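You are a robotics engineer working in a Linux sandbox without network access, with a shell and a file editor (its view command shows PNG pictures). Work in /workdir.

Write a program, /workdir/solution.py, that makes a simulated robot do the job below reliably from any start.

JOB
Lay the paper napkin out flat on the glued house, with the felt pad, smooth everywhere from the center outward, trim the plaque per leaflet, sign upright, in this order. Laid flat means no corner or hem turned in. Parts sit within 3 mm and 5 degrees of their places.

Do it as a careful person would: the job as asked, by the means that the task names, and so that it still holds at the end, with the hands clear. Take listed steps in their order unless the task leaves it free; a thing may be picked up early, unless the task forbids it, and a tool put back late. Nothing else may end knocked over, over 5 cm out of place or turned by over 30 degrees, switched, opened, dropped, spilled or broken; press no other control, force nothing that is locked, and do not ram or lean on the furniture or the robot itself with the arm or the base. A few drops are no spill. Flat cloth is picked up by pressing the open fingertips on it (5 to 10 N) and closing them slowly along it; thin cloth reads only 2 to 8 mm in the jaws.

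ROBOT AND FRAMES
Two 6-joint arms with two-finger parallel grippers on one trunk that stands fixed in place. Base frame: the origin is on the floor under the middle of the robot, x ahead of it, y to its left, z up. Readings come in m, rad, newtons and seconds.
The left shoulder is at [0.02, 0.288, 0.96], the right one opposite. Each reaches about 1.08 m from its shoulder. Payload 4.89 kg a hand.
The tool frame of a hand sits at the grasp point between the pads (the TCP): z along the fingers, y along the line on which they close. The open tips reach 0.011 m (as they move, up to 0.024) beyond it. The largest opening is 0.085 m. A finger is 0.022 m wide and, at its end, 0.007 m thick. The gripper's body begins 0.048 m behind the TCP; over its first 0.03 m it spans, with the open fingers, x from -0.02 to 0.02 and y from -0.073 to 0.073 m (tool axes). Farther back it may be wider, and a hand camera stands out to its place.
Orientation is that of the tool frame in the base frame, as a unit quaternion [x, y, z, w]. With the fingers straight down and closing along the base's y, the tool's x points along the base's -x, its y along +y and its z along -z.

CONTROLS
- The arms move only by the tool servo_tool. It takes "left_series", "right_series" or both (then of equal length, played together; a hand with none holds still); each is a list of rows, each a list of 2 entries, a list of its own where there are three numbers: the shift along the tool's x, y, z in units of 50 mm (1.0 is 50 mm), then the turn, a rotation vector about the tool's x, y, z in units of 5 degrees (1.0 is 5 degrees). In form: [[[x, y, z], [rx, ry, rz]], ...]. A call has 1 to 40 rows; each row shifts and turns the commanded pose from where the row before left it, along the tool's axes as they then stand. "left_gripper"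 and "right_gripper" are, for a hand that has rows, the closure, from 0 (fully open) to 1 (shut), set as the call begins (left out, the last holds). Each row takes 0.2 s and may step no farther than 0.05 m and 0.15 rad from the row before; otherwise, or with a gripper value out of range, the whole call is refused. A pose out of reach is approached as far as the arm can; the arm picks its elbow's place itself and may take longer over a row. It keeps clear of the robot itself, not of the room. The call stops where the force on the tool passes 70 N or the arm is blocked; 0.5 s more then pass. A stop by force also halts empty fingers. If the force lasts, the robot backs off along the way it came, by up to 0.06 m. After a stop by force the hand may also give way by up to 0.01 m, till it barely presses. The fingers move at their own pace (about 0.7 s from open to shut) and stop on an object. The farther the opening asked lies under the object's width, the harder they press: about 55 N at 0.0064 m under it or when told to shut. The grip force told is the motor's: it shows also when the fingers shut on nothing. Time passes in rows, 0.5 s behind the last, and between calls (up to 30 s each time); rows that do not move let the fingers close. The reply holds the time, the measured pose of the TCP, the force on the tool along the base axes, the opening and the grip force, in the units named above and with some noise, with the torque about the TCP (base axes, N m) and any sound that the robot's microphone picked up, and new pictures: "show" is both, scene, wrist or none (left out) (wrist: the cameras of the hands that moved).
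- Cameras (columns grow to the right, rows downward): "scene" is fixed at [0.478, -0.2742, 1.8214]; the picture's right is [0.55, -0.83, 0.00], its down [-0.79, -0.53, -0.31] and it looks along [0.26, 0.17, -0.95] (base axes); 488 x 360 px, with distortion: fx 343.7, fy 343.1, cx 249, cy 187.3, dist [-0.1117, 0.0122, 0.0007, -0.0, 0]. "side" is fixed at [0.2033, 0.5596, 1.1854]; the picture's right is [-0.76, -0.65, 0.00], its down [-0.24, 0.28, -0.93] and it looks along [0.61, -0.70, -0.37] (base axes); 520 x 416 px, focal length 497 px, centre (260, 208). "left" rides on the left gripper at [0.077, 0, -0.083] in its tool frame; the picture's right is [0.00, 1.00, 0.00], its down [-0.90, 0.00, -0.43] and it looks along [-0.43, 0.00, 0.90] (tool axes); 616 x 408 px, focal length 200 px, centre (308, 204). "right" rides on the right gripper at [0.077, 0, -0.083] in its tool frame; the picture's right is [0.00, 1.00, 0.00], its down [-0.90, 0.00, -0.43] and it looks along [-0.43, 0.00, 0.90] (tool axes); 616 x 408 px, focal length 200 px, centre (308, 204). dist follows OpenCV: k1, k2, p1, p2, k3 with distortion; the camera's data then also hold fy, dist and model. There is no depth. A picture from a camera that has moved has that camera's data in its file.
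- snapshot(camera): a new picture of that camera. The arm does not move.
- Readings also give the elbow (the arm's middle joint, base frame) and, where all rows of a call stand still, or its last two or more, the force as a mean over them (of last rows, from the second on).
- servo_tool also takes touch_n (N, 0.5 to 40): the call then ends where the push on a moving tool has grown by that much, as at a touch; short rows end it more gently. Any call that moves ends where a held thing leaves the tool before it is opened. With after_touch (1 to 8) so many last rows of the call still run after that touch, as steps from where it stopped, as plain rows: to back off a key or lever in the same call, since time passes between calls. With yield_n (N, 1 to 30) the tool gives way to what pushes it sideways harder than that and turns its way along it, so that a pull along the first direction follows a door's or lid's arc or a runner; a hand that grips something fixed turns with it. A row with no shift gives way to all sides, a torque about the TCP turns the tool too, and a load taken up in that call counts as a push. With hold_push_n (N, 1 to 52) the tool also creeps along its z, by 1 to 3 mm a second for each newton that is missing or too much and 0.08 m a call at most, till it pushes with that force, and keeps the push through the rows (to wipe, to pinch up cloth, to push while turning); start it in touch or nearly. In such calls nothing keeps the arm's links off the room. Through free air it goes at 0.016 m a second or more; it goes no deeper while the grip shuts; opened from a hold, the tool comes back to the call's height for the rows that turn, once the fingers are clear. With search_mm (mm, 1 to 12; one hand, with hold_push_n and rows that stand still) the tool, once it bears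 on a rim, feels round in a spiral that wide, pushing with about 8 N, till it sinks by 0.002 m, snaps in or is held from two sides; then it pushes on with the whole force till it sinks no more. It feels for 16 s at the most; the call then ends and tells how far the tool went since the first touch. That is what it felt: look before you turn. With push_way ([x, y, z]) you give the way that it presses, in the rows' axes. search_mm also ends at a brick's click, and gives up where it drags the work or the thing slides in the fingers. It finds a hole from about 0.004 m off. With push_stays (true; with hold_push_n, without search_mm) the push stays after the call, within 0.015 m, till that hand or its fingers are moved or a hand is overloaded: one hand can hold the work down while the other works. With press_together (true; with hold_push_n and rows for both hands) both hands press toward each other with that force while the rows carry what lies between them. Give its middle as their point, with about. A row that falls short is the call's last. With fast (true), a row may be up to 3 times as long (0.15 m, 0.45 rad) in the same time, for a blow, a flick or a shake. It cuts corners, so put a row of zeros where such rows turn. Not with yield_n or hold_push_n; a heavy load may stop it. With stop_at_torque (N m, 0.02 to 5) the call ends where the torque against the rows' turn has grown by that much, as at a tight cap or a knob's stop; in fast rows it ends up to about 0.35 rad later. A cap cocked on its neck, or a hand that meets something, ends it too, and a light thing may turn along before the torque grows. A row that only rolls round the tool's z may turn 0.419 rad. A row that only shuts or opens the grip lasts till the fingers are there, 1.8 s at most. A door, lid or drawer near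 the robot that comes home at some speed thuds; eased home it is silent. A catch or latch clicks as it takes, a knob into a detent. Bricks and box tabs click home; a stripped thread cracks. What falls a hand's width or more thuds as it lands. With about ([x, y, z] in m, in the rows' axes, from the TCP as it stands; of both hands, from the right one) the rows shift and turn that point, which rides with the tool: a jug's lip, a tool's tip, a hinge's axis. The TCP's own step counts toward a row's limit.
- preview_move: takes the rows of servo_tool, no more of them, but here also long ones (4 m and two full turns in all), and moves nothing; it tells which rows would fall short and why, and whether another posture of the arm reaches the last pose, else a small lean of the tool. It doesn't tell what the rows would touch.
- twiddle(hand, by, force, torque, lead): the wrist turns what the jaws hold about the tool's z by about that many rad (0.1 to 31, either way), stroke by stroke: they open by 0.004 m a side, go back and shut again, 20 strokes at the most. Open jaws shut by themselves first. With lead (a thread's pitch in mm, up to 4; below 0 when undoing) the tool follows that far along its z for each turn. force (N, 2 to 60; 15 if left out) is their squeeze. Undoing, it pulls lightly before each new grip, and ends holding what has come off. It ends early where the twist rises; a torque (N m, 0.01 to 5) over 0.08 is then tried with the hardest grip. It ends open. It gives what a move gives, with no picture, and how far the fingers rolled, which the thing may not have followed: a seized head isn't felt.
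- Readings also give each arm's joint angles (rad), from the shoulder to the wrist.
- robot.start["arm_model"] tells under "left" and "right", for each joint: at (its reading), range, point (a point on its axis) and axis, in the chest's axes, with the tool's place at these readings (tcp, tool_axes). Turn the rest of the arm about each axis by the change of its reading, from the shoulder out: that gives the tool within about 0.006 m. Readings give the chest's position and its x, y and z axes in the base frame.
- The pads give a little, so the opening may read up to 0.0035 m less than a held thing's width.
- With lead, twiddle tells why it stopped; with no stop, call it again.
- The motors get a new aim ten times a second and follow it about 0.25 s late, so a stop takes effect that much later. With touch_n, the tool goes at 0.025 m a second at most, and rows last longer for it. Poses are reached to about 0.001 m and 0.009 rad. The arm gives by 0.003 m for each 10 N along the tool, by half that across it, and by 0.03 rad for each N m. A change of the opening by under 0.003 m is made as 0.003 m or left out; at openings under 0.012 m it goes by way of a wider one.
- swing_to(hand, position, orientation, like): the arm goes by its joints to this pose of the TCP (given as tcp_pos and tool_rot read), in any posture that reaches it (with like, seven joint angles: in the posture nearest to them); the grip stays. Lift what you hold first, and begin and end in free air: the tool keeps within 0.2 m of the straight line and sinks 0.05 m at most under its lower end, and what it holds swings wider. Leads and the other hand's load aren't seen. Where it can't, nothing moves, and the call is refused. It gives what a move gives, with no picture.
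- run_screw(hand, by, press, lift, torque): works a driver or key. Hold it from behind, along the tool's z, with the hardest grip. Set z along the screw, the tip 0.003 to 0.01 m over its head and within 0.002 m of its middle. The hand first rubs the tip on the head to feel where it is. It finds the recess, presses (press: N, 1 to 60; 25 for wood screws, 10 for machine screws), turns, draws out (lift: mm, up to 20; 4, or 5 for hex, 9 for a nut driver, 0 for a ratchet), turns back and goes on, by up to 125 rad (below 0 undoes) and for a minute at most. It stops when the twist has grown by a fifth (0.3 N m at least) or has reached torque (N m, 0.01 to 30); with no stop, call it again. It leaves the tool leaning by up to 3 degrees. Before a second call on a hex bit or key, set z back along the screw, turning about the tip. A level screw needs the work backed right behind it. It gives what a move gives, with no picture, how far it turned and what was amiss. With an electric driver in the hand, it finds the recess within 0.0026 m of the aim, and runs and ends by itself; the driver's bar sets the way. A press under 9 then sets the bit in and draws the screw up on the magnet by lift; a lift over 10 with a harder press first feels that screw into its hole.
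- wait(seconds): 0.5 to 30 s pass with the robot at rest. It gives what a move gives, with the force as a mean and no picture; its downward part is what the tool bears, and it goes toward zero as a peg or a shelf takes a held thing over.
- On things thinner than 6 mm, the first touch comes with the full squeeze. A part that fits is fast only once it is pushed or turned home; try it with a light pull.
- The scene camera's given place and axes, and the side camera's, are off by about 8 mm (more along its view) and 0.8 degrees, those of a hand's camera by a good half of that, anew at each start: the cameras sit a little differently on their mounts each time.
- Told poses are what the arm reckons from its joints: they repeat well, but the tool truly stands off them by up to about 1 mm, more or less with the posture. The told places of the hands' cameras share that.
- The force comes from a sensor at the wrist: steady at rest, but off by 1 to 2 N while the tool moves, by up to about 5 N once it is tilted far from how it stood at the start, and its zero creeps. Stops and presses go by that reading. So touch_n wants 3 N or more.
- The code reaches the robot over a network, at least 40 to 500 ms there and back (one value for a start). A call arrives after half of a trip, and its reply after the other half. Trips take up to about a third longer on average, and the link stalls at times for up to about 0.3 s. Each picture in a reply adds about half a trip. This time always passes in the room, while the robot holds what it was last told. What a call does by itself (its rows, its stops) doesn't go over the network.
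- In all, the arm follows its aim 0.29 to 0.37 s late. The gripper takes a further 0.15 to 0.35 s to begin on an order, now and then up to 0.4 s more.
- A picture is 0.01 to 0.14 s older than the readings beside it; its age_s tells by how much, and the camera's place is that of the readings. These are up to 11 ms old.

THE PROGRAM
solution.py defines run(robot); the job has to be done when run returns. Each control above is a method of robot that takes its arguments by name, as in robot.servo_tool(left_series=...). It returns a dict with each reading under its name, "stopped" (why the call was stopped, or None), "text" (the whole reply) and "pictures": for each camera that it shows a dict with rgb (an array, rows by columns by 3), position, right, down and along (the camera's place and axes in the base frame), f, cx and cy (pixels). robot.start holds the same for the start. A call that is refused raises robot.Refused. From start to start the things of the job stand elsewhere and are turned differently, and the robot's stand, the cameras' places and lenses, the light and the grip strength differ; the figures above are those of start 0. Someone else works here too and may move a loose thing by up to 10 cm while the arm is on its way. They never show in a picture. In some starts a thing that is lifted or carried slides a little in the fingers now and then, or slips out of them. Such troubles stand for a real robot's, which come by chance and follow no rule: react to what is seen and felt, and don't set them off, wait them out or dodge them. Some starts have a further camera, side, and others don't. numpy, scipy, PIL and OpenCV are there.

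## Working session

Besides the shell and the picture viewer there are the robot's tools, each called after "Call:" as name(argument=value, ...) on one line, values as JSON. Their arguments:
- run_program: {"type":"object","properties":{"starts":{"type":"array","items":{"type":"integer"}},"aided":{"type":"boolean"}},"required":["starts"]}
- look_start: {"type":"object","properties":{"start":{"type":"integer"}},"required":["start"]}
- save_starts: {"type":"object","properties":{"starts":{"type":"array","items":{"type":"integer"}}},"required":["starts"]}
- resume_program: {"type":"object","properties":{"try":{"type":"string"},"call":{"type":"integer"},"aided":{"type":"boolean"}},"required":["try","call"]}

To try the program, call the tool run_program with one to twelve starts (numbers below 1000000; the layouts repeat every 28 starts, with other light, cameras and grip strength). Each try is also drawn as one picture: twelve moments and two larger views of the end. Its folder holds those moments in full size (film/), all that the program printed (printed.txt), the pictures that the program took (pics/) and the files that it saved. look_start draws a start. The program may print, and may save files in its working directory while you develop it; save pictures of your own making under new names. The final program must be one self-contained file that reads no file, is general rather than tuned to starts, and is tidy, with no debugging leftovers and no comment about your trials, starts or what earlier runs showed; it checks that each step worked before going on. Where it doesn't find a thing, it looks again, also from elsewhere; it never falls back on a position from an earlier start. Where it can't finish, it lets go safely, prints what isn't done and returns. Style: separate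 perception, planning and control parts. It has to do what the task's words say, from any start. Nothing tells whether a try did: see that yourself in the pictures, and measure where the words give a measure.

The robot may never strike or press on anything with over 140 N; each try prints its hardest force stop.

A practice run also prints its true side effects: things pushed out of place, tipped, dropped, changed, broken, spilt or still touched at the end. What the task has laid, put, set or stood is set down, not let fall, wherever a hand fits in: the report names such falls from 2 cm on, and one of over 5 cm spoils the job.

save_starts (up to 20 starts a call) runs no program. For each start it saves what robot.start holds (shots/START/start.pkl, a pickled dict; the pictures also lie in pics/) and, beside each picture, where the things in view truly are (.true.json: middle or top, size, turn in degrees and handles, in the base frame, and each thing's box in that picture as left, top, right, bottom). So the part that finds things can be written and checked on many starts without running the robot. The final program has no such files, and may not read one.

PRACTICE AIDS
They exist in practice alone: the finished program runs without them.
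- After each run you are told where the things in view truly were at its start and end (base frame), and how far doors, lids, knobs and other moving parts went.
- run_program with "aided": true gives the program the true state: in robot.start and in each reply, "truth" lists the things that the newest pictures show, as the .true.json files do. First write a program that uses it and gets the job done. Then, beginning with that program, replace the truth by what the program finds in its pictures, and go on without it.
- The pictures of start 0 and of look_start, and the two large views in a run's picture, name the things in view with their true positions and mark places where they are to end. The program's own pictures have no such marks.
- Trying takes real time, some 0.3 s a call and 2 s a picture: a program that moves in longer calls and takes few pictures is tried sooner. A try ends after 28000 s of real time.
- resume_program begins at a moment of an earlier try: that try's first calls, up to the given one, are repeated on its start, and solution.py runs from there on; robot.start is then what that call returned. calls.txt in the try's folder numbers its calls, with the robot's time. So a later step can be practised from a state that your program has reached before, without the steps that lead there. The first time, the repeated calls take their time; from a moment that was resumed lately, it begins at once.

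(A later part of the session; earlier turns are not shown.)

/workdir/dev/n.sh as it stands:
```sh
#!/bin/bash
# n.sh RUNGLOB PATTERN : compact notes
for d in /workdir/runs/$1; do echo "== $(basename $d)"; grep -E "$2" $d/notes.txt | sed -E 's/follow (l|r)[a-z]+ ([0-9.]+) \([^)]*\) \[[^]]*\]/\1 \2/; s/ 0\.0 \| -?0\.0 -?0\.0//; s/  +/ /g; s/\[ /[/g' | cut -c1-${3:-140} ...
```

Call:
run_program(starts=[7,10,13], aided=true)

```text
start 7: the program ran to its end; ended at 522 s after 300 calls; force stops 0; side effects: none; picture: runs/065_start7/film.png
truly, at the start (base frame, m): paper napkin middle [0.782, 0.122, 0.741], its own corners [[0.714, 0.176, 0.74], [0.714, 0.068, 0.74], [0.822, 0.068, 0.74], [0.822, 0.176, 0.741]], 100% lying open; glued house top [0.832, -0.12, 0.778], turned 2.0 degrees; felt pad middle [0.816, 0.245, 0.759], turned -115.0 degrees; plaque middle [0.832, -0.108, 0.759], turned 2.0 degrees; roof slat middle [0.691, -0.447, 0.756], turned 78.0 degrees; roof slat middle [0.766, -0.588, 0.756], turned -19.0 degrees; chimney middle [0.768, -0.504, 0.755], turned -123.0 degrees; flat tree middle [0.924, -0.349, 0.753], turned -61.0 degrees; flat tree middle [0.796, -0.422, 0.753], turned 94.0 degrees; star middle [0.829, -0.33, 0.75], turned -174.0 degrees; snowflake disc middle [0.723, 0.224, 0.75], turned 92.0 degrees; noel sign middle [0.74, -0.327, 0.75], turned -93.0 degrees; gold tree middle [0.727, 0.307, 0.772], turned -180.0 degrees; tiny house middle [0.727, 0.375, 0.773], turned -84.0 degrees
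truly, at the end (base frame, m): paper napkin middle [0.797, -0.107, 0.779], its own corners [[0.746, -0.17, 0.785], [0.846, -0.168, 0.782], [0.842, -0.068, 0.782], [0.763, -0.074, 0.779]], 82% lying open; glued house top [0.794, -0.102, 0.778], turned 0.0 degrees; felt pad middle [0.814, 0.245, 0.759], turned -114.0 degrees; plaque middle [0.794, -0.09, 0.759], turned 0.0 degrees; roof slat middle [0.691, -0.447, 0.756], turned 78.0 degrees; roof slat middle [0.766, -0.588, 0.756], turned -19.0 degrees; chimney middle [0.768, -0.504, 0.755], turned -123.0 degrees; flat tree middle [0.924, -0.349, 0.753], turned -61.0 degrees; flat tree middle [0.796, -0.422, 0.753], turned 94.0 degrees; star middle [0.829, -0.33, 0.75], turned -174.0 degrees; snowflake disc middle [0.723, 0.224, 0.75], turned 92.0 degrees; noel sign middle [0.74, -0.327, 0.75], turned -93.0 degrees; favor base middle [0.725, 0.48, 0.753], turned -90.0 degrees; tiny house middle [0.727, 0.375, 0.773], turned -84.0 degrees
Stopped: the napkin didn't stay flat and in place. Not done: smoothing it, fitting the chimney, fitting the roof slat, fitting the roof slat, fitting the tree, fitting the tree, fitting the snowflake disc, fitting the star, fitting the sign.

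start 10: the program ran to its end; ended at 861 s after 482 calls; force stops 0; side effects: none; picture: runs/065_start10/film.png
truly, at the start (base frame, m): paper napkin middle [0.732, 0.222, 0.741], its own corners [[0.664, 0.276, 0.74], [0.664, 0.168, 0.74], [0.772, 0.168, 0.74], [0.773, 0.276, 0.741]], 100% lying open; glued house top [0.841, -0.007, 0.778], turned 86.0 degrees; felt pad middle [0.863, 0.243, 0.759], turned -116.0 degrees; plaque middle [0.829, -0.006, 0.759], turned 86.0 degrees; roof slat middle [0.767, -0.258, 0.756], turned 70.0 degrees; roof slat middle [0.683, -0.462, 0.756], turned -169.0 degrees; chimney middle [0.74, -0.382, 0.755], turned -91.0 degrees; flat tree middle [0.876, -0.279, 0.753], turned -75.0 degrees; flat tree middle [0.858, -0.436, 0.753], turned -122.0 degrees; star middle [0.656, -0.361, 0.75], turned 80.0 degrees; snowflake disc middle [0.636, 0.296, 0.75], turned 93.0 degrees; noel sign middle [0.687, -0.254, 0.75], turned -94.0 degrees; gold tree middle [0.677, 0.407, 0.772], turned 180.0 degrees
truly, at the end (base frame, m): paper napkin middle [0.825, -0.001, 0.779], its own corners [[0.888, -0.06, 0.778], [0.895, 0.046, 0.778], [0.795, 0.044, 0.781], [0.784, -0.043, 0.78]], 96% lying open; glued house top [0.822, -0.001, 0.778], turned 86.0 degrees; felt pad middle [0.864, 0.242, 0.759], turned -115.0 degrees; plaque middle [0.81, 0.0, 0.759], turned 86.0 degrees; roof slat middle [0.749, 0.038, 0.774], turned 38.0 degrees; roof slat middle [0.734, -0.059, 0.765], turned 133.0 degrees; chimney middle [0.72, 0.053, 0.773], turned 86.0 degrees; flat tree middle [0.876, -0.279, 0.753], turned -75.0 degrees; flat tree middle [0.858, -0.436, 0.753], turned -122.0 degrees; star middle [0.656, -0.361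, 0.75], turned 80.0 degrees; snowflake disc middle [0.636, 0.296, 0.75], turned 93.0 degrees; noel sign middle [0.687, -0.254, 0.75], turned -94.0 degrees; tiny house middle [0.677, 0.475, 0.773], turned -84.0 degrees; gold tree middle [0.677, 0.407, 0.772], turned 180.0 degrees; favor base middle [0.675, 0.58, 0.753], turned -90.0 degrees
the roof slat slipped from the right hand; trying again
Stopped: the roof slat was not found. Not done: fitting the roof slat, fitting the tree, fitting the tree, fitting the snowflake disc, fitting the star, fitting the sign.

start 13: the program ran to its end; ended at 499 s after 299 calls; force stops 0; side effects: none; picture: runs/065_start13/film.png
truly, at the start (base frame, m): paper napkin middle [0.732, 0.222, 0.741], its own corners [[0.664, 0.276, 0.74], [0.664, 0.168, 0.74], [0.772, 0.168, 0.74], [0.773, 0.276, 0.741]], 100% lying open; glued house top [0.77, 0.013, 0.778], turned -86.0 degrees; felt pad middle [0.667, 0.341, 0.759], turned -82.0 degrees; plaque middle [0.782, 0.014, 0.759], turned -86.0 degrees; roof slat middle [0.64, -0.252, 0.756], turned -80.0 degrees; roof slat middle [0.925, -0.352, 0.756], turned 154.0 degrees; chimney middle [0.799, -0.353, 0.755], turned 78.0 degrees; flat tree middle [0.794, -0.225, 0.753], turned -169.0 degrees; flat tree middle [0.677, -0.484, 0.753], turned -99.0 degrees; star middle [0.909, -0.27, 0.75], turned -108.0 degrees; snowflake disc middle [0.623, 0.239, 0.75], turned 60.0 degrees; noel sign middle [0.708, -0.252, 0.75], turned -97.0 degrees; gold tree middle [0.677, 0.407, 0.772], turned 180.0 degrees; tiny house middle [0.677, 0.475, 0.773], turned -84.0 degrees
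truly, at the end (base frame, m): paper napkin middle [0.767, 0.015, 0.78], its own corners [[0.697, 0.06, 0.785], [0.714, -0.04, 0.788], [0.804, -0.025, 0.783], [0.798, 0.058, 0.787]], 87% lying open; glued house top [0.77, 0.013, 0.778], turned -86.0 degrees; felt pad middle [0.667, 0.341, 0.759], turned -81.0 degrees; plaque middle [0.782, 0.014, 0.759], turned -86.0 degrees; roof slat middle [0.64, -0.252, 0.756], turned -80.0 degrees; roof slat middle [0.925, -0.352, 0.756], turned 154.0 degrees; chimney middle [0.799, -0.353, 0.755], turned 78.0 degrees; flat tree middle [0.794, -0.225, 0.753], turned -169.0 degrees; flat tree middle [0.677, -0.484, 0.753], turned -99.0 degrees; star middle [0.909, -0.27, 0.75], turned -108.0 degrees; snowflake disc middle [0.623, 0.239, 0.75], turned 60.0 degrees; noel sign middle [0.708, -0.252, 0.75], turned -97.0 degrees; tiny house middle [0.677, 0.475, 0.773], turned -84.0 degrees; gold tree middle [0.677, 0.407, 0.772], turned 180.0 degrees; favor base middle [0.675, 0.58, 0.753], turned -90.0 degrees
Stopped: the napkin didn't stay flat and in place. Not done: smoothing it, fitting the chimney, fitting the roof slat, fitting the roof slat, fitting the tree, fitting the tree, fitting the snowflake disc, fitting the star, fitting the sign.
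```

```bash
cd /workdir; dev/n.sh '065*' 'PRINT|TROUBLE|SLIP|draw|STOP|FITTED|bump|search|THUD|via' 120; dev/n.sh '065*' 'follow' | grep -B0 -E '==|top-?[0-9] |top1[0-9]|top2' | awk '/==/{n=0} {if(n++<6) print}'
```

```text
== 065_start10
 76 p16 draw [-22. 8. 0.] [1.1 -0.6 1.2] rot0.4 F[3.6 -1.2 1.2] 
 88 p17 draw [-4. 4. 0.] [1. -0.8 1.7] rot0.6 F[0.8 -3.1 1.8] 
 162 p22 PRINT 0.76 flaw 0.58 (-0.7 5.0 0.3)
 175 p23 PRINT 0.76 flaw 0.55 (-0.7 0.0 0.3)
 375 p37 PRINT 0.62 flaw 0.54 (1.0 -0.0 -0.8)
 509 p51 PRINT 0.57 flaw 0.67 (1.3 -0.0 -1.3)
 554 p58 PRINT 0.66 flaw 0.53 (0.7 0.3 -1.0)
 604 p63 STOP stopped in row 8 (right hand): it sank and bears again, or is held from two sides; the commanded pose is n
 604 p63 press {'search_mm': 4} [-5.5 1.6 -0.1] rot0.2 F[-1.5 -0.2 1.8] 
 616 p64 FITTED chimney 0.99 (-0.2 -0.0 -0.7) [0.5 0.5 0.0 yaw0.0 tilt0]
 655 p70 FITTED roof slat 0.60 (-1.1 -1.2 -0.3) [1.1 1.1 0.0 yaw0.0 tilt0]
 682 p75 bump [-0.5 -4.3 14. ] rot0.3 F[-0.2 0. 0.2] 
 694 p77 bump [-0.2 -4.3 13.7] rot0.5 F[0.2 0. 0.7] 
 705 p79 STOP stopped in row 3 (right hand): the held thing left the tool; the commanded pose is now the measured one
 705 p79 SLIP the roof slat slipped from the right hand
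 854 p114 TROUBLE the roof slat was not found
== 065_start13
 112 p20 PRINT 0.68 flaw 0.57 (-3.1 -1.8 -3.0)
 124 p21 PRINT 0.66 flaw 0.65 (-1.0 1.3 1.3)
 308 p35 PRINT 0.52 flaw 0.48 (-6.1 2.0 2.8)
 433 p49 PRINT 0.48 flaw 0.81 (-5.8 2.0 3.8)
 434 p50 PRINT 0.48 flaw 0.78 (-5.8 2.7 3.5)
 480 p57 PRINT 0.53 flaw 0.51 (-7.1 2.6 4.3)
 493 p58 PRINT 0.45 flaw 0.66 (-7.2 2.9 4.3)
 494 p59 PRINT 0.45 flaw 0.80 (-5.8 3.0 3.5)
 494 p59 TROUBLE the napkin didn't stay flat and in place
== 065_start7
 75 p16 draw [-38. 20. 0.] [-0.2 0.5 1.1] rot0.4 F[2.2 -0.5 1.3] 
 89 p17 draw [0. 10. 0.] [-0.2 -0.6 0.9] rot0.3 F[0. -2.8 0.4] 
 150 p22 PRINT 0.53 flaw 0.62 (2.0 0.1 2.7)
 166 p23 PRINT 0.62 flaw 0.45 (1.0 0.0 0.0)
 330 p36 PRINT 0.35 flaw 0.60 (-14.2 10.0 -22.5)
 332 p37 PRINT 0.34 flaw 0.58 (-13.9 10.3 -22.0)
 470 p52 PRINT 0.31 flaw 0.69 (-13.8 10.9 -23.2)
 472 p53 PRINT 0.31 flaw 0.69 (-13.3 11.0 -23.5)
 514 p60 PRINT 0.32 flaw 0.71 (-15.8 9.6 -25.5)
 516 p61 PRINT 0.32 flaw 0.59 (-14.3 9.7 -23.2)
 516 p61 TROUBLE the napkin didn't stay flat and in place
== 065_start10
--
 162 p22 l 0.69 nap d[-0.7 6.4] rot1 L[-1 -2 -11 0] z[0 0 11 9] top13 open0.99
 175 p23 l 0.70 nap d[-1.3 1.3] rot0 L[-1 -3 -14 -1] z[0 0 14 9] top14 open0.99
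 375 p37 l 0.67 nap d[-0.4 -0.1] rot-0 L[-1 -4 -16 -2] z[0 0 12 4] top12 open1.0
 509 p51 r 0.74 nap d[0.4 -0. ] rot-0 L[-2 -3 -15 -4] z[0 0 4 2] top5 open0.97
== 065_start13
 112 p20 l 0.58 nap d[-2.6 -1.1] rot-2 L[0 1 -4 0] z[0 0 1 2] top9 open1.0
 124 p21 l 0.56 nap d[-0.1 0.6] rot1 L[0 2 -3 1] z[0 0 5 10] top15 open1.0
 308 p35 l 0.66 nap d[-3.5 0.1] rot2 L[-7 -13 -23 -4] z[1 4 1 8] top14 open0.93
 433 p49 r 0.67 nap d[-3.7 1.5] rot3 L[-5 -16 -21 -3] z[0 9 5 7] top12 open0.94
 434 p50 r 0.63 nap d[-3.7 1.5] rot3 L[-5 -16 -21 -3] z[0 9 5 7] top12 open0.94
== 065_start7
--
 150 p22 l 0.76 nap d[1. 1.4] rot4 L[0 -1 -5 1] z[0 0 0 0] top9 open1.0
 166 p23 l 0.72 nap d[0.3 0.5] rot3 L[0 0 -6 -1] z[0 0 1 11] top12 open1.0
 330 p36 l 0.69 nap d[5.4 2. ] rot1 L[-3 -6 -24 -13] z[19 4 3 1] top19 open0.86
 332 p37 l 0.73 nap d[5.4 2. ] rot1 L[-3 -6 -24 -13] z[19 4 3 1] top19 open0.86
```

```bash
cd /workdir; for s in 7 13; do dev/n.sh "065_start$s" ' dab|stroke|held|grip|  \[' 130 | head -24; done; dev/n.sh '065_start10' '^ (59|6[0-9]|70)[0-9]? ' 150 | grep -vE 'there|true|again' | head -40
```

```text
== 065_start7
 184 p26 grip 0.028 2.6 [0.7 -0.3 -0.9] rot0.4 F[-0.4 0.1 2.8] 
 186 p27 held felt pad 0.57 0.98 (1.0 -2.7 -0.0 | -0.0 0.0 0.3) (1.2 -2.3 -0.6 | 0.2 6.1 1.1)
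 191 p28 held felt pad 0.79 0.93 (0.7 0.3 -0.1 | -0.0 0.0 0.1) (-0.3 0.4 -0.3 | -0.1 5.6 -0.3)
 196 p28 dab [0. -12.] [0.2 -0.7 0.1] rot0.4 F[-0.3 0.2 4. ] 2.6
 202 p28 dab [-21.5 -19.3] [1. -0.3 -0.3] rot0.4 F[-1.1 0.4 3.6] 3.1
 208 p28 dab [21.5 3. ] [-0.5 -0.3 -0.3] rot0.4 F[-0.5 0.3 3.7] 3.0
 214 p28 dab [-21.5 3. ] [-0.2 -0.6 -0.3] rot0.3 F[-0.8 0.2 3.3] 3.0
 220 p28 dab [10.8 15. ] [0.6 -0.3 0.5] rot0.3 F[-1. 0.6 4.7] 2.7
 226 p28 dab [-10.8 15. ] [0.3 -0.4 -0. ] rot0.3 F[-0.4 0.8 4.2] 3.2
 232 p28 dab [-21.5 -41.5] [0.4 0.5 -0.2] rot0.3 F[-0.9 0.6 4.1] 2.6
 239 p28 dab [0. 27.] [0.2 0.5 0.2] rot0.2 F[-1.2 0.5 4.2] 3.0
 261 p28 [0.1 -0.2 -0.2] rot0.1 F[0. -2.1 3.6] 2.8
 262 p29 stroke [0. 66.] [-5.2 0.1 5.6] nap d[1.6 1. ] rot2 L[0 0 -9 1] z[0 4 2 10] top10 open1.0
 272 p29 [0.3 -1.4 -0.2] rot0.2 F[-0.9 -1.5 2.9] 2.5
 273 p30 stroke [14.3 50. ] [-3.2 0. 6.9] nap d[1.6 1. ] rot2 L[0 0 -9 1] z[0 5 2 10] top10 open1.0
 281 p30 [-0.5 -1.2 -0.1] rot0.3 F[-0.1 -2.2 2.9] 2.6
 282 p31 stroke [-14.3 50. ] [-5.1 0.5 5.3] nap d[1.2 0.7] rot3 L[0 -2 -10 -1] z[0 7 4 1] top8 open1.0
 291 p31 [-0.9 -0.4 -0.1] rot0.3 F[-1.1 -2.8 3.6] 3.0
 293 p32 stroke [28.7 34. ] [-5.2 0.7 5.4] nap d[5.2 -1.6] rot4 L[-2 -4 -28 -13] z[9 7 3 16] top16 open0.86
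 302 p32 [0.3 -0.9 -0.1] rot0.4 F[1. -2.1 2.6] 2.4
 303 p33 stroke [-28.7 34. ] [-4. 2.3 7.1] nap d[3.9 0.5] rot3 L[-3 -6 -23 -9] z[9 10 4 0] top10 open0.89
 311 p33 [-1.1 -1.6 -0.2] rot0.2 F[-1.6 -1.8 3.8] 2.9
 312 p34 stroke [43. 18.] [-5.5 -0.9 7. ] nap d[4.2 0.5] rot3 L[-2 -5 -23 -9] z[9 10 2 0] top10 open0.89
== 065_start13
 139 p24 grip 0.0281 2.6 [0.7 -0.8 0. ] rot0.5 F[-0.7 0.2 2.9] 
 140 p25 held felt pad 0.81 0.90 (1.2 0.3 -0.1 | -0.0 -0.0 -0.0) (0.7 0.0 -1.1 | 0.0 -2.8 0.5)
 144 p26 held felt pad 0.65 0.74 (0.3 -0.5 -0.0 | 0.0 -0.0 1.9) (0.9 -0.2 0.1 | 0.2 -4.1 1.1)
 149 p26 dab [0. -12.] [0.3 0.1 -0.2] rot0.4 F[-1. 0. 3.8] 3.5
 155 p26 dab [21.5 -19.3] [0.1 -0.4 -0.1] rot0.4 F[-1.1 0.5 4.2] 2.5
 161 p26 dab [-21.5 -19.3] [0.1 0. -0.1] rot0.5 F[-1.3 0.1 4. ] 3.0
 167 p26 dab [21.5 3. ] [-0.1 -0.4 -0.3] rot0.3 F[-1.3 0.2 3.7] 3.3
 173 p26 dab [-21.5 3. ] [0. -0.2 -0. ] rot0.5 F[-0.8 0.2 4.1] 3.1
 179 p26 dab [10.8 15. ] [0.4 -0.6 -0.1] rot0.3 F[-0.7 1.1 3.9] 3.1
 185 p26 dab [-10.8 15. ] [0.5 0. 0.1] rot0.4 F[-1.4 0.8 4. ] 3.2
 191 p26 dab [0. -41.5] [0.6 -0.7 -0. ] rot0.3 F[-1. 0.1 4.3] 3.6
 197 p26 dab [21.5 -41.5] [0.6 -0.6 0.2] rot0.3 F[-1.1 0.4 4.8] 3.1
 203 p26 dab [-21.5 -41.5] [0.7 0.1 -0.2] rot0.2 F[-1. 0.4 4.3] 3.2
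 209 p26 dab [0. 27.] [1. 0. -0.2] rot0.3 F[-1. 0.2 3.8] 2.7
 230 p26 [0.1 -0.6 -0.2] rot0.5 F[-0.4 -1.9 3.1] 3.0
 231 p27 stroke [-43. -11.7] [2.4 3.4 6. ] nap d[-1.7 0.5] rot2 L[-1 -10 -12 -1] z[4 3 1 10] top11 open1.0
 239 p27 [1.4 -0.9 -0.2] rot0.7 F[0.7 -2. 3.2] 2.7
 240 p28 stroke [-43. -41.3] [1.8 2.8 5.4] nap d[-1.8 -0. ] rot2 L[-1 -8 -16 -2] z[4 0 1 11] top11 open0.99
 248 p28 [-0.3 -1.7 -0.2] rot0.3 F[-1.1 -2.7 5.1] 2.8
 249 p29 stroke [-43. 18.] [1.7 2.7 5.6] nap d[-3.1 -0.4] rot1 L[-4 -9 -17 -2] z[2 3 0 10] top14 open0.97
 258 p29 [-0.6 0.1 -0.4] rot0.2 F[1.5 -1.4 4.5] 2.6
 259 p30 stroke [-43. -71.] [1.4 2.6 6.4] nap d[-2.9 -0.5] rot2 L[-4 -8 -19 -2] z[0 3 0 13] top13 open0.95
 268 p30 [-1.2 -0.3 -0.1] rot0.2 F[-2.1 -1.3 3.8] 3.3
== 065_start10
 593 p63 touch [0.6 0.1 8.1] rot0.4 F[-1.2 -0.2 1.2] 
 596 p63 press {} [0.8 0.2 8. ] rot0.3 F[-3.5 -1.4 10.8] 
 604 p63 press {'search_mm': 4} [-5.5 1.6 -0.1] rot0.2 F[-1.5 -0.2 1.8] 
 616 p64 r 0.77 nap d[0.3 0.4] rot-0 L[-2 -2 -15 -3] z[0 0 4 2] top5 open0.97
 616 p64 FITTED chimney 0.99 (-0.2 -0.0 -0.7) [0.5 0.5 0.0 yaw0.0 tilt0]
 619 p65 fetch roof slat right Grip(x=35, y=0, yaw=0, width=14, tips=22.5, cost=1.1666666666666667) lean -0 cost 1.2 
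 628 p67 grip 0.0141 43.1 [-0.1 0.1 0.5] rot0.4 F[-0.3 -0.3 0.2] 
 629 p68 held roof slat 0.86 0.87 (1.7 -0.7 -0.1 | -0.0 0.0 0.1) (2.0 -0.6 -1.1 | 0.1 -0.5 0.0)
 636 p69 held roof slat 0.78 0.88 (0.3 0.1 -0.0 | 0.0 -0.0 0.1) (1.6 0.2 -2.8 | -0.0 -2.9 -0.0)
 636 p69 near 0.65 (0.0 -0.3 -0.0)
 646 p69 touch [0.1 -0.2 1.2] rot0.6 F[1.5 1.9 1.2] 
 648 p69 press {} [0.2 -0. -1.2] rot0.7 F[-0.8 0.5 11.3] 
 655 p70 r 0.74 nap d[-0.4 -0.7] rot-1 L[-2 -8 -20 -3] z[0 0 3 2] top8 open0.96
 655 p70 FITTED roof slat 0.60 (-1.1 -1.2 -0.3) [1.1 1.1 0.0 yaw0.0 tilt0]
 660 p71 fetch roof slat right Grip(x=0, y=0, yaw=0, width=14, tips=22.5, cost=0.0) lean -0 cost 0.1 
 668 p73 grip 0.0141 43.4 [0.2 0.9 -0.2] rot0.4 F[-0.5 -0.2 0.3] 
 670 p74 held roof slat 0.84 0.86 (0.1 -0.4 -0.0 | -0.0 -0.0 0.5) (-0.8 -0.7 -1.9 | -0.2 0.8 0.8)
 678 p75 held roof slat 0.52 0.60 (6.3 -0.2 -0.0 | -0.0 0.0 -0.1) (2.7 -0.2 -0.8 | -0.5 -3.1 -0.8)
 678 p75 near 0.57 (-0.4 -0.1 -0.1)
 682 p75 bump [-0.5 -4.3 14. ] rot0.3 F[-0.2 0. 0.2] 
 686 p76 r 0.60 nap d[-0.4 -0.7] rot-1 L[-2 -8 -20 -3] z[0 0 3 2] top8 open0.96
 690 p77 held roof slat 0.55 0.59 (0.5 -0.0 -0.1) (0.7 -0.1 0.5 | -0.2 0.1 -0.2)
 690 p77 near 0.56 (-0.2 0.0 -0.1)
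 694 p77 bump [-0.2 -4.3 13.7] rot0.5 F[0.2 0. 0.7] 
 698 p78 r 0.58 nap d[-0.4 -0.7] rot-1 L[-2 -8 -20 -3] z[0 0 3 2] top8 open0.96
 702 p79 held roof slat 0.49 0.55 (5.2 -0.2 0.6) (1.1 0.0 -1.8 | -0.1 -0.6 -0.2)
 702 p79 near 0.57 (-0.0 0.4 -0.1)
 705 p79 STOP stopped in row 3 (right hand): the held thing left the tool; the commanded pose is now the measured one
 705 p79 SLIP the roof slat slipped from the right hand
```

```bash
cd /workdir; wc -l src/*; cat src/a_head.py src/b_kit.py
```

```text
  137 src/a_head.py
  150 src/b_kit.py
  498 src/c_see.py
   54 src/d_kin.py
  370 src/e_plan.py
  141 src/f_arm.py
  265 src/g_work.py
  218 src/h_paper.py
   77 src/i_trim.py
   17 src/j_run.py
 1927 total
"""Lay and smooth the napkin on the plaque's house, then trim the plaque per leaflet.

The file has five parts: the kit and the hand as known beforehand, geometry, perception,
planning and control. Lengths are in metres and angles in degrees unless told otherwise.
A pose is a 4 x 4 matrix in the robot's base frame.
"""
import itertools
from contextlib import suppress
from dataclasses import dataclass, field, replace
from functools import cached_property, partial

import cv2
import numpy as np
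from scipy import ndimage
from scipy.spatial import cKDTree
from scipy.spatial.transform import Rotation

MM = 0.001
UP = np.array([0.0, 0.0, 1.0])


class Trouble(Exception):
    """A step could not be done."""


class Slipped(Trouble):
    """A thing has slipped in, or out of, the hand that held it."""


# ======================================================================================
# Geometry
# ======================================================================================

def pose_of(position=(0, 0, 0), rotation=np.eye(3)):
    pose = np.eye(4)
    pose[:3, :3], pose[:3, 3] = rotation, position
    return pose


def turned(vector):
    """The rotation matrix of a rotation vector in radians."""
    return cv2.Rodrigues(np.asarray(vector, float))[0]


def turn_of(rotation):
    """The rotation vector of a rotation matrix, in radians."""
    return Rotation.from_matrix(rotation[:3, :3]).as_rotvec()


def upright(x=0.0, y=0.0, z=0.0, yaw=0.0):
    return pose_of((x, y, z), turned(np.radians(yaw) * UP))


def yaw_of(pose):
    return heading(pose[:2, 0])


def tilt_of(pose):
    return np.degrees(np.arccos(np.clip(pose[2, 2], -1, 1)))


def inverse(pose):
    return pose_of(-pose[:3, :3].T @ pose[:3, 3], pose[:3, :3].T)


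def transform(pose, points):
    return np.asarray(points) @ pose[:3, :3].T + pose[:3, 3]


def shifted(pose, shift):
    return pose_of(pose[:3, 3] + shift, pose[:3, :3])


def raised(pose, height):
    return shifted(pose, height * UP)


def nudged(pose, step):
    """The pose after a shift and a turn (radians) in its own axes."""
    return pose @ pose_of(step[:3], turned(step[3:6]))


def distance(a, b):
    return np.linalg.norm(a[:3, 3] - b[:3, 3])


def angle_between(a, b):
    return np.degrees(np.linalg.norm(turn_of(a[:3, :3].T @ b[:3, :3])))


def nearest_turned(poses, pose):
    """Of some poses, the one that is turned least from a given one."""
    return min(poses, key=lambda option: angle_between(option, pose))


def unit(vector):
    return vector / np.linalg.norm(vector, axis=-1, keepdims=True)


def at_height(points, z):
    return np.column_stack([points, np.broadcast_to(z, len(points))])


def heading(direction):
    return np.degrees(np.arctan2(direction[1], direction[0]))


def hand_down(yaw, lean=0.0):
    """Tool axes with the fingers down and the camera behind them as seen along the yaw.

    With a lean the fingers point that much forward and the camera comes down.
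    """
    lean = turned([0, -np.radians(lean), 0])
    return turned(np.radians(yaw) * UP) @ lean @ np.diag([-1.0, 1.0, -1.0])


def leaning(direction, angle):
    """The rotation that swings what points down toward a level direction."""
    return turned(np.radians(angle) * unit(np.cross([*direction[:2], 0], UP)))


def along_outline(outline, spacing):
    """Points round a polygon: its corners, and more between them so that none is far from the next."""
    return np.vstack([np.linspace(a, b, int(np.linalg.norm(b - a) / spacing) + 1, endpoint=False)
                      for a, b in zip(outline, np.roll(outline, -1, axis=0))])


def outline_distance(outline, points):
    """Distance of points in the plane from a polygon, negative inside it."""
    sides = np.roll(outline, -1, axis=0) - outline
    offset = points[:, None] - outline
    along = np.clip((offset * sides).sum(2) / (sides ** 2).sum(1), 0, 1)
    gap = np.linalg.norm(offset - along[..., None] * sides, axis=2).min(1)
    spans = (offset[..., 1] < 0) != (offset[..., 1] < sides[:, 1])
    left = (sides[:, 0] * offset[..., 1] > sides[:, 1] * offset[..., 0]) == (sides[:, 1] > 0)
    return np.where((spans & left).sum(1) % 2, -gap, gap)


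# ======================================================================================
# The kit, as the leaflet draws it, and the hand
# ======================================================================================

TABLE = 0.740
BOARD_TOP = 18 * MM
HOUSE_TOP = 38 * MM
PEG_HEIGHT = 8 * MM


def polygon(*corners):
    return np.array(corners, float) * MM


def rectangle(length, width):
    x, y = length / 2, width / 2
    return polygon((-x, -y), (x, -y), (x, y), (-x, y))


def mirrored(*right_half):
    """A polygon from its right half, listed from the bottom up."""
    return polygon(*right_half, *[(-x, y) for x, y in reversed(right_half) if x])


def rosette(radii, count):
    angles = np.pi / 2 + 2 * np.pi * np.arange(count) / count
    return np.resize(radii, count)[:, None] * np.column_stack([np.cos(angles), np.sin(angles)]) * MM


@dataclass(frozen=True, eq=False)
class Shape:
    """A prism on its own xy plane that looks the same after `symmetry` turns about z."""
    name: str
    outline: np.ndarray
    height: float
    colour: str
    symmetry: int = 1
    base: float = 0.0

    @property
    def radius(self):
        return np.linalg.norm(self.outline, axis=1).max()

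    @property
    def corners(self):
        return np.vstack([at_height(self.outline, self.base), at_height(self.outline, self.height)])

    @property
    def turns(self):
        return [upright(yaw=360 * k / self.symmetry) for k in range(self.symmetry)]

    @cached_property
    def top(self):
        """Points all over its top."""
        steps = np.arange(-self.radius, self.radius, max(4 * MM, self.radius / 25))
        grid = np.stack(np.meshgrid(steps, steps), axis=-1).reshape(-1, 2)
        inner = grid[outline_distance(self.outline, grid) < 0]
        return at_height(np.vstack([inner, along_outline(self.outline, 3 * MM)]), self.height)


GABLE = mirrored((54, -84), (54, 24), (0, 84))
BOARD = Shape("board", rectangle(268.5, 278.5), BOARD_TOP, "board")
HOUSE = Shape("house", GABLE, HOUSE_TOP, "white", base=BOARD_TOP)
NAPKIN = Shape("napkin", GABLE, 0.5 * MM, "checked")
PAD = Shape("felt pad", mirrored((21.5, -13.5), (23.5, -11.5), (23.5, 11.5), (21.5, 13.5)),
            37.5 * MM, "teal", 2, base=5.5 * MM)  # its handle, which stands on the felt
CHIMNEY = Shape("chimney", polygon((11, -38.5), (11, 38.5), (-11, 38.5), (-11, -14.5)),
                30 * MM, "red")
SLAT = Shape("roof slat", mirrored((42, -7), (57.5, 7)), 32 * MM, "dark")
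TREE = Shape("tree", mirrored((8, -41), (8, -23), (25, -23), (11.5, 0), (19, 0), (8, 19), (13, 19),
                              (0, 41)), 26 * MM, "green")
STAR = Shape("star", rosette((26, 13), 10), 20 * MM, "gold", 5)
DISC = Shape("snowflake disc", rosette((21,), 36), 20 * MM, "blue", 6)
SIGN = Shape("sign", rectangle(100, 26), 20 * MM, "cream")
LETTERS = (polygon((-33, -8), (-33, 8), (-21, -8), (-21, 8)),
           polygon((-7.5, 8.5), (-13, 6), (-14.5, 0), (-13, -6), (-7.5, -8.5), (-2, -6), (-0.5, 0),
                   (-2, 6), (-7.5, 8.5)),
           polygon((17, 8), (7.5, 8), (7.5, 0), (14, 0), (7.5, 0), (7.5, -8), (17, -8)),
           polygon((26, 8), (26, -8), (36, -8)))


def on_board(x, y, yaw=0.0):
    return upright(x * MM, y * MM, BOARD_TOP, yaw)


# The trimmings in the leaflet's order. Seen from above, the plaque's y points to the roof's ridge.
PLACES = ((CHIMNEY, on_board(47.1, 93)),
          (SLAT, on_board(34.8, 62.5, -48)), (SLAT, on_board(-34.8, 62.5, 48)),
          (TREE, on_board(102, -51)), (TREE, on_board(-102, -51)),
          (DISC, on_board(104, 98)), (STAR, on_board(-95, 98)),
          (SIGN, on_board(0, -120)))
LOOSE = (NAPKIN, PAD, CHIMNEY, STAR, DISC, SLAT, SLAT, TREE, TREE, SIGN)  # the plainest first


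@dataclass(frozen=True)
class Grip:
    """A way to take a thing, in its own axes and in millimetres."""
    x: float
    y: float
    yaw: float    # of the direction square to the line on which the fingers close
    width: float
    tips: float   # how high above its bottom the fingers end
    cost: float = 0.0


PINCH = Grip(0, 70, 90, 1.6, 0)
GRIPS = {PAD: [Grip(0, 0, 0, 28, 5.1)],
         CHIMNEY: [Grip(0, 10.5, 90, 22, 8)],
         SLAT: [Grip(x, 0, 0, 14, 22.5, abs(x) / 30) for x in (0, -32, 35)],
         TREE: [Grip(0, 4, 90, 38, 4), Grip(12.5, 9, 21.3, 68.7, 4, 1.5),
                Grip(-12.5, 9, -21.3, 68.7, 4, 1.5)],
         STAR: [Grip(0, 4, 90, 49.5, 4)],
         DISC: [Grip(0, 0, yaw, 42, 4) for yaw in (0, 20, 40)],
         SIGN: [Grip(x, 0, 0, 26, 4, abs(x) / 15) for x in (0, -20, 20)]}

HANDS = ("left", "right")
FULL_OPENING = 85 * MM
CAMERA = np.array([77, 0, -83]) * MM


def other_hand(side):
    return HANDS[side == "left"]


def tip_reach(opening):
    """How far the fingertips stand beyond the TCP."""
    return np.interp(opening / MM, [0, 17, 25, 34, 42.5, 51, 59, 68, 77, 85],
                     [23.9, 24.3, 24.1, 23.4, 21.9, 20.6, 19.1, 16.8, 13.8, 10.9]) * MM


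def hand_boxes(opening):
    """The hand as boxes in the tool frame, each by its low and high corner; finger pads first."""
    inner, tip = opening / 2 / MM, tip_reach(opening) / MM
    finger = [((-11, inner, tip - 38), (11, inner + 8, tip)),
              ((-11, inner, tip - 38), (11, inner + 13, tip - 10)),
              ((-14, inner, tip - 46), (14, inner + 18, tip - 34)),
              ((-14, inner, tip - 66), (14, inner + 31, tip - 45)),
              ((-20, 10 + max(inner - 25, 0), -95), (20, max(inner + 31, 66), tip - 60))]
    boxes = []
    for (x0, y0, z0), (x1, y1, z1) in finger:
        boxes += [((x0, y0, z0), (x1, y1, z1)), ((x0, -y1, z0), (x1, -y0, z1))]
    boxes += [((-20, -30, -80), (20, 30, -58)), ((-36, -48, -200), (36, 48, -70)),
              ((-59, -25, -130), (-30, 25, -72)), ((38, -22, -125), (100, 22, -75))]
    return np.array(boxes, float) * MM


def box_corners(box):
    return np.array(list(itertools.product(*box.T)))
```

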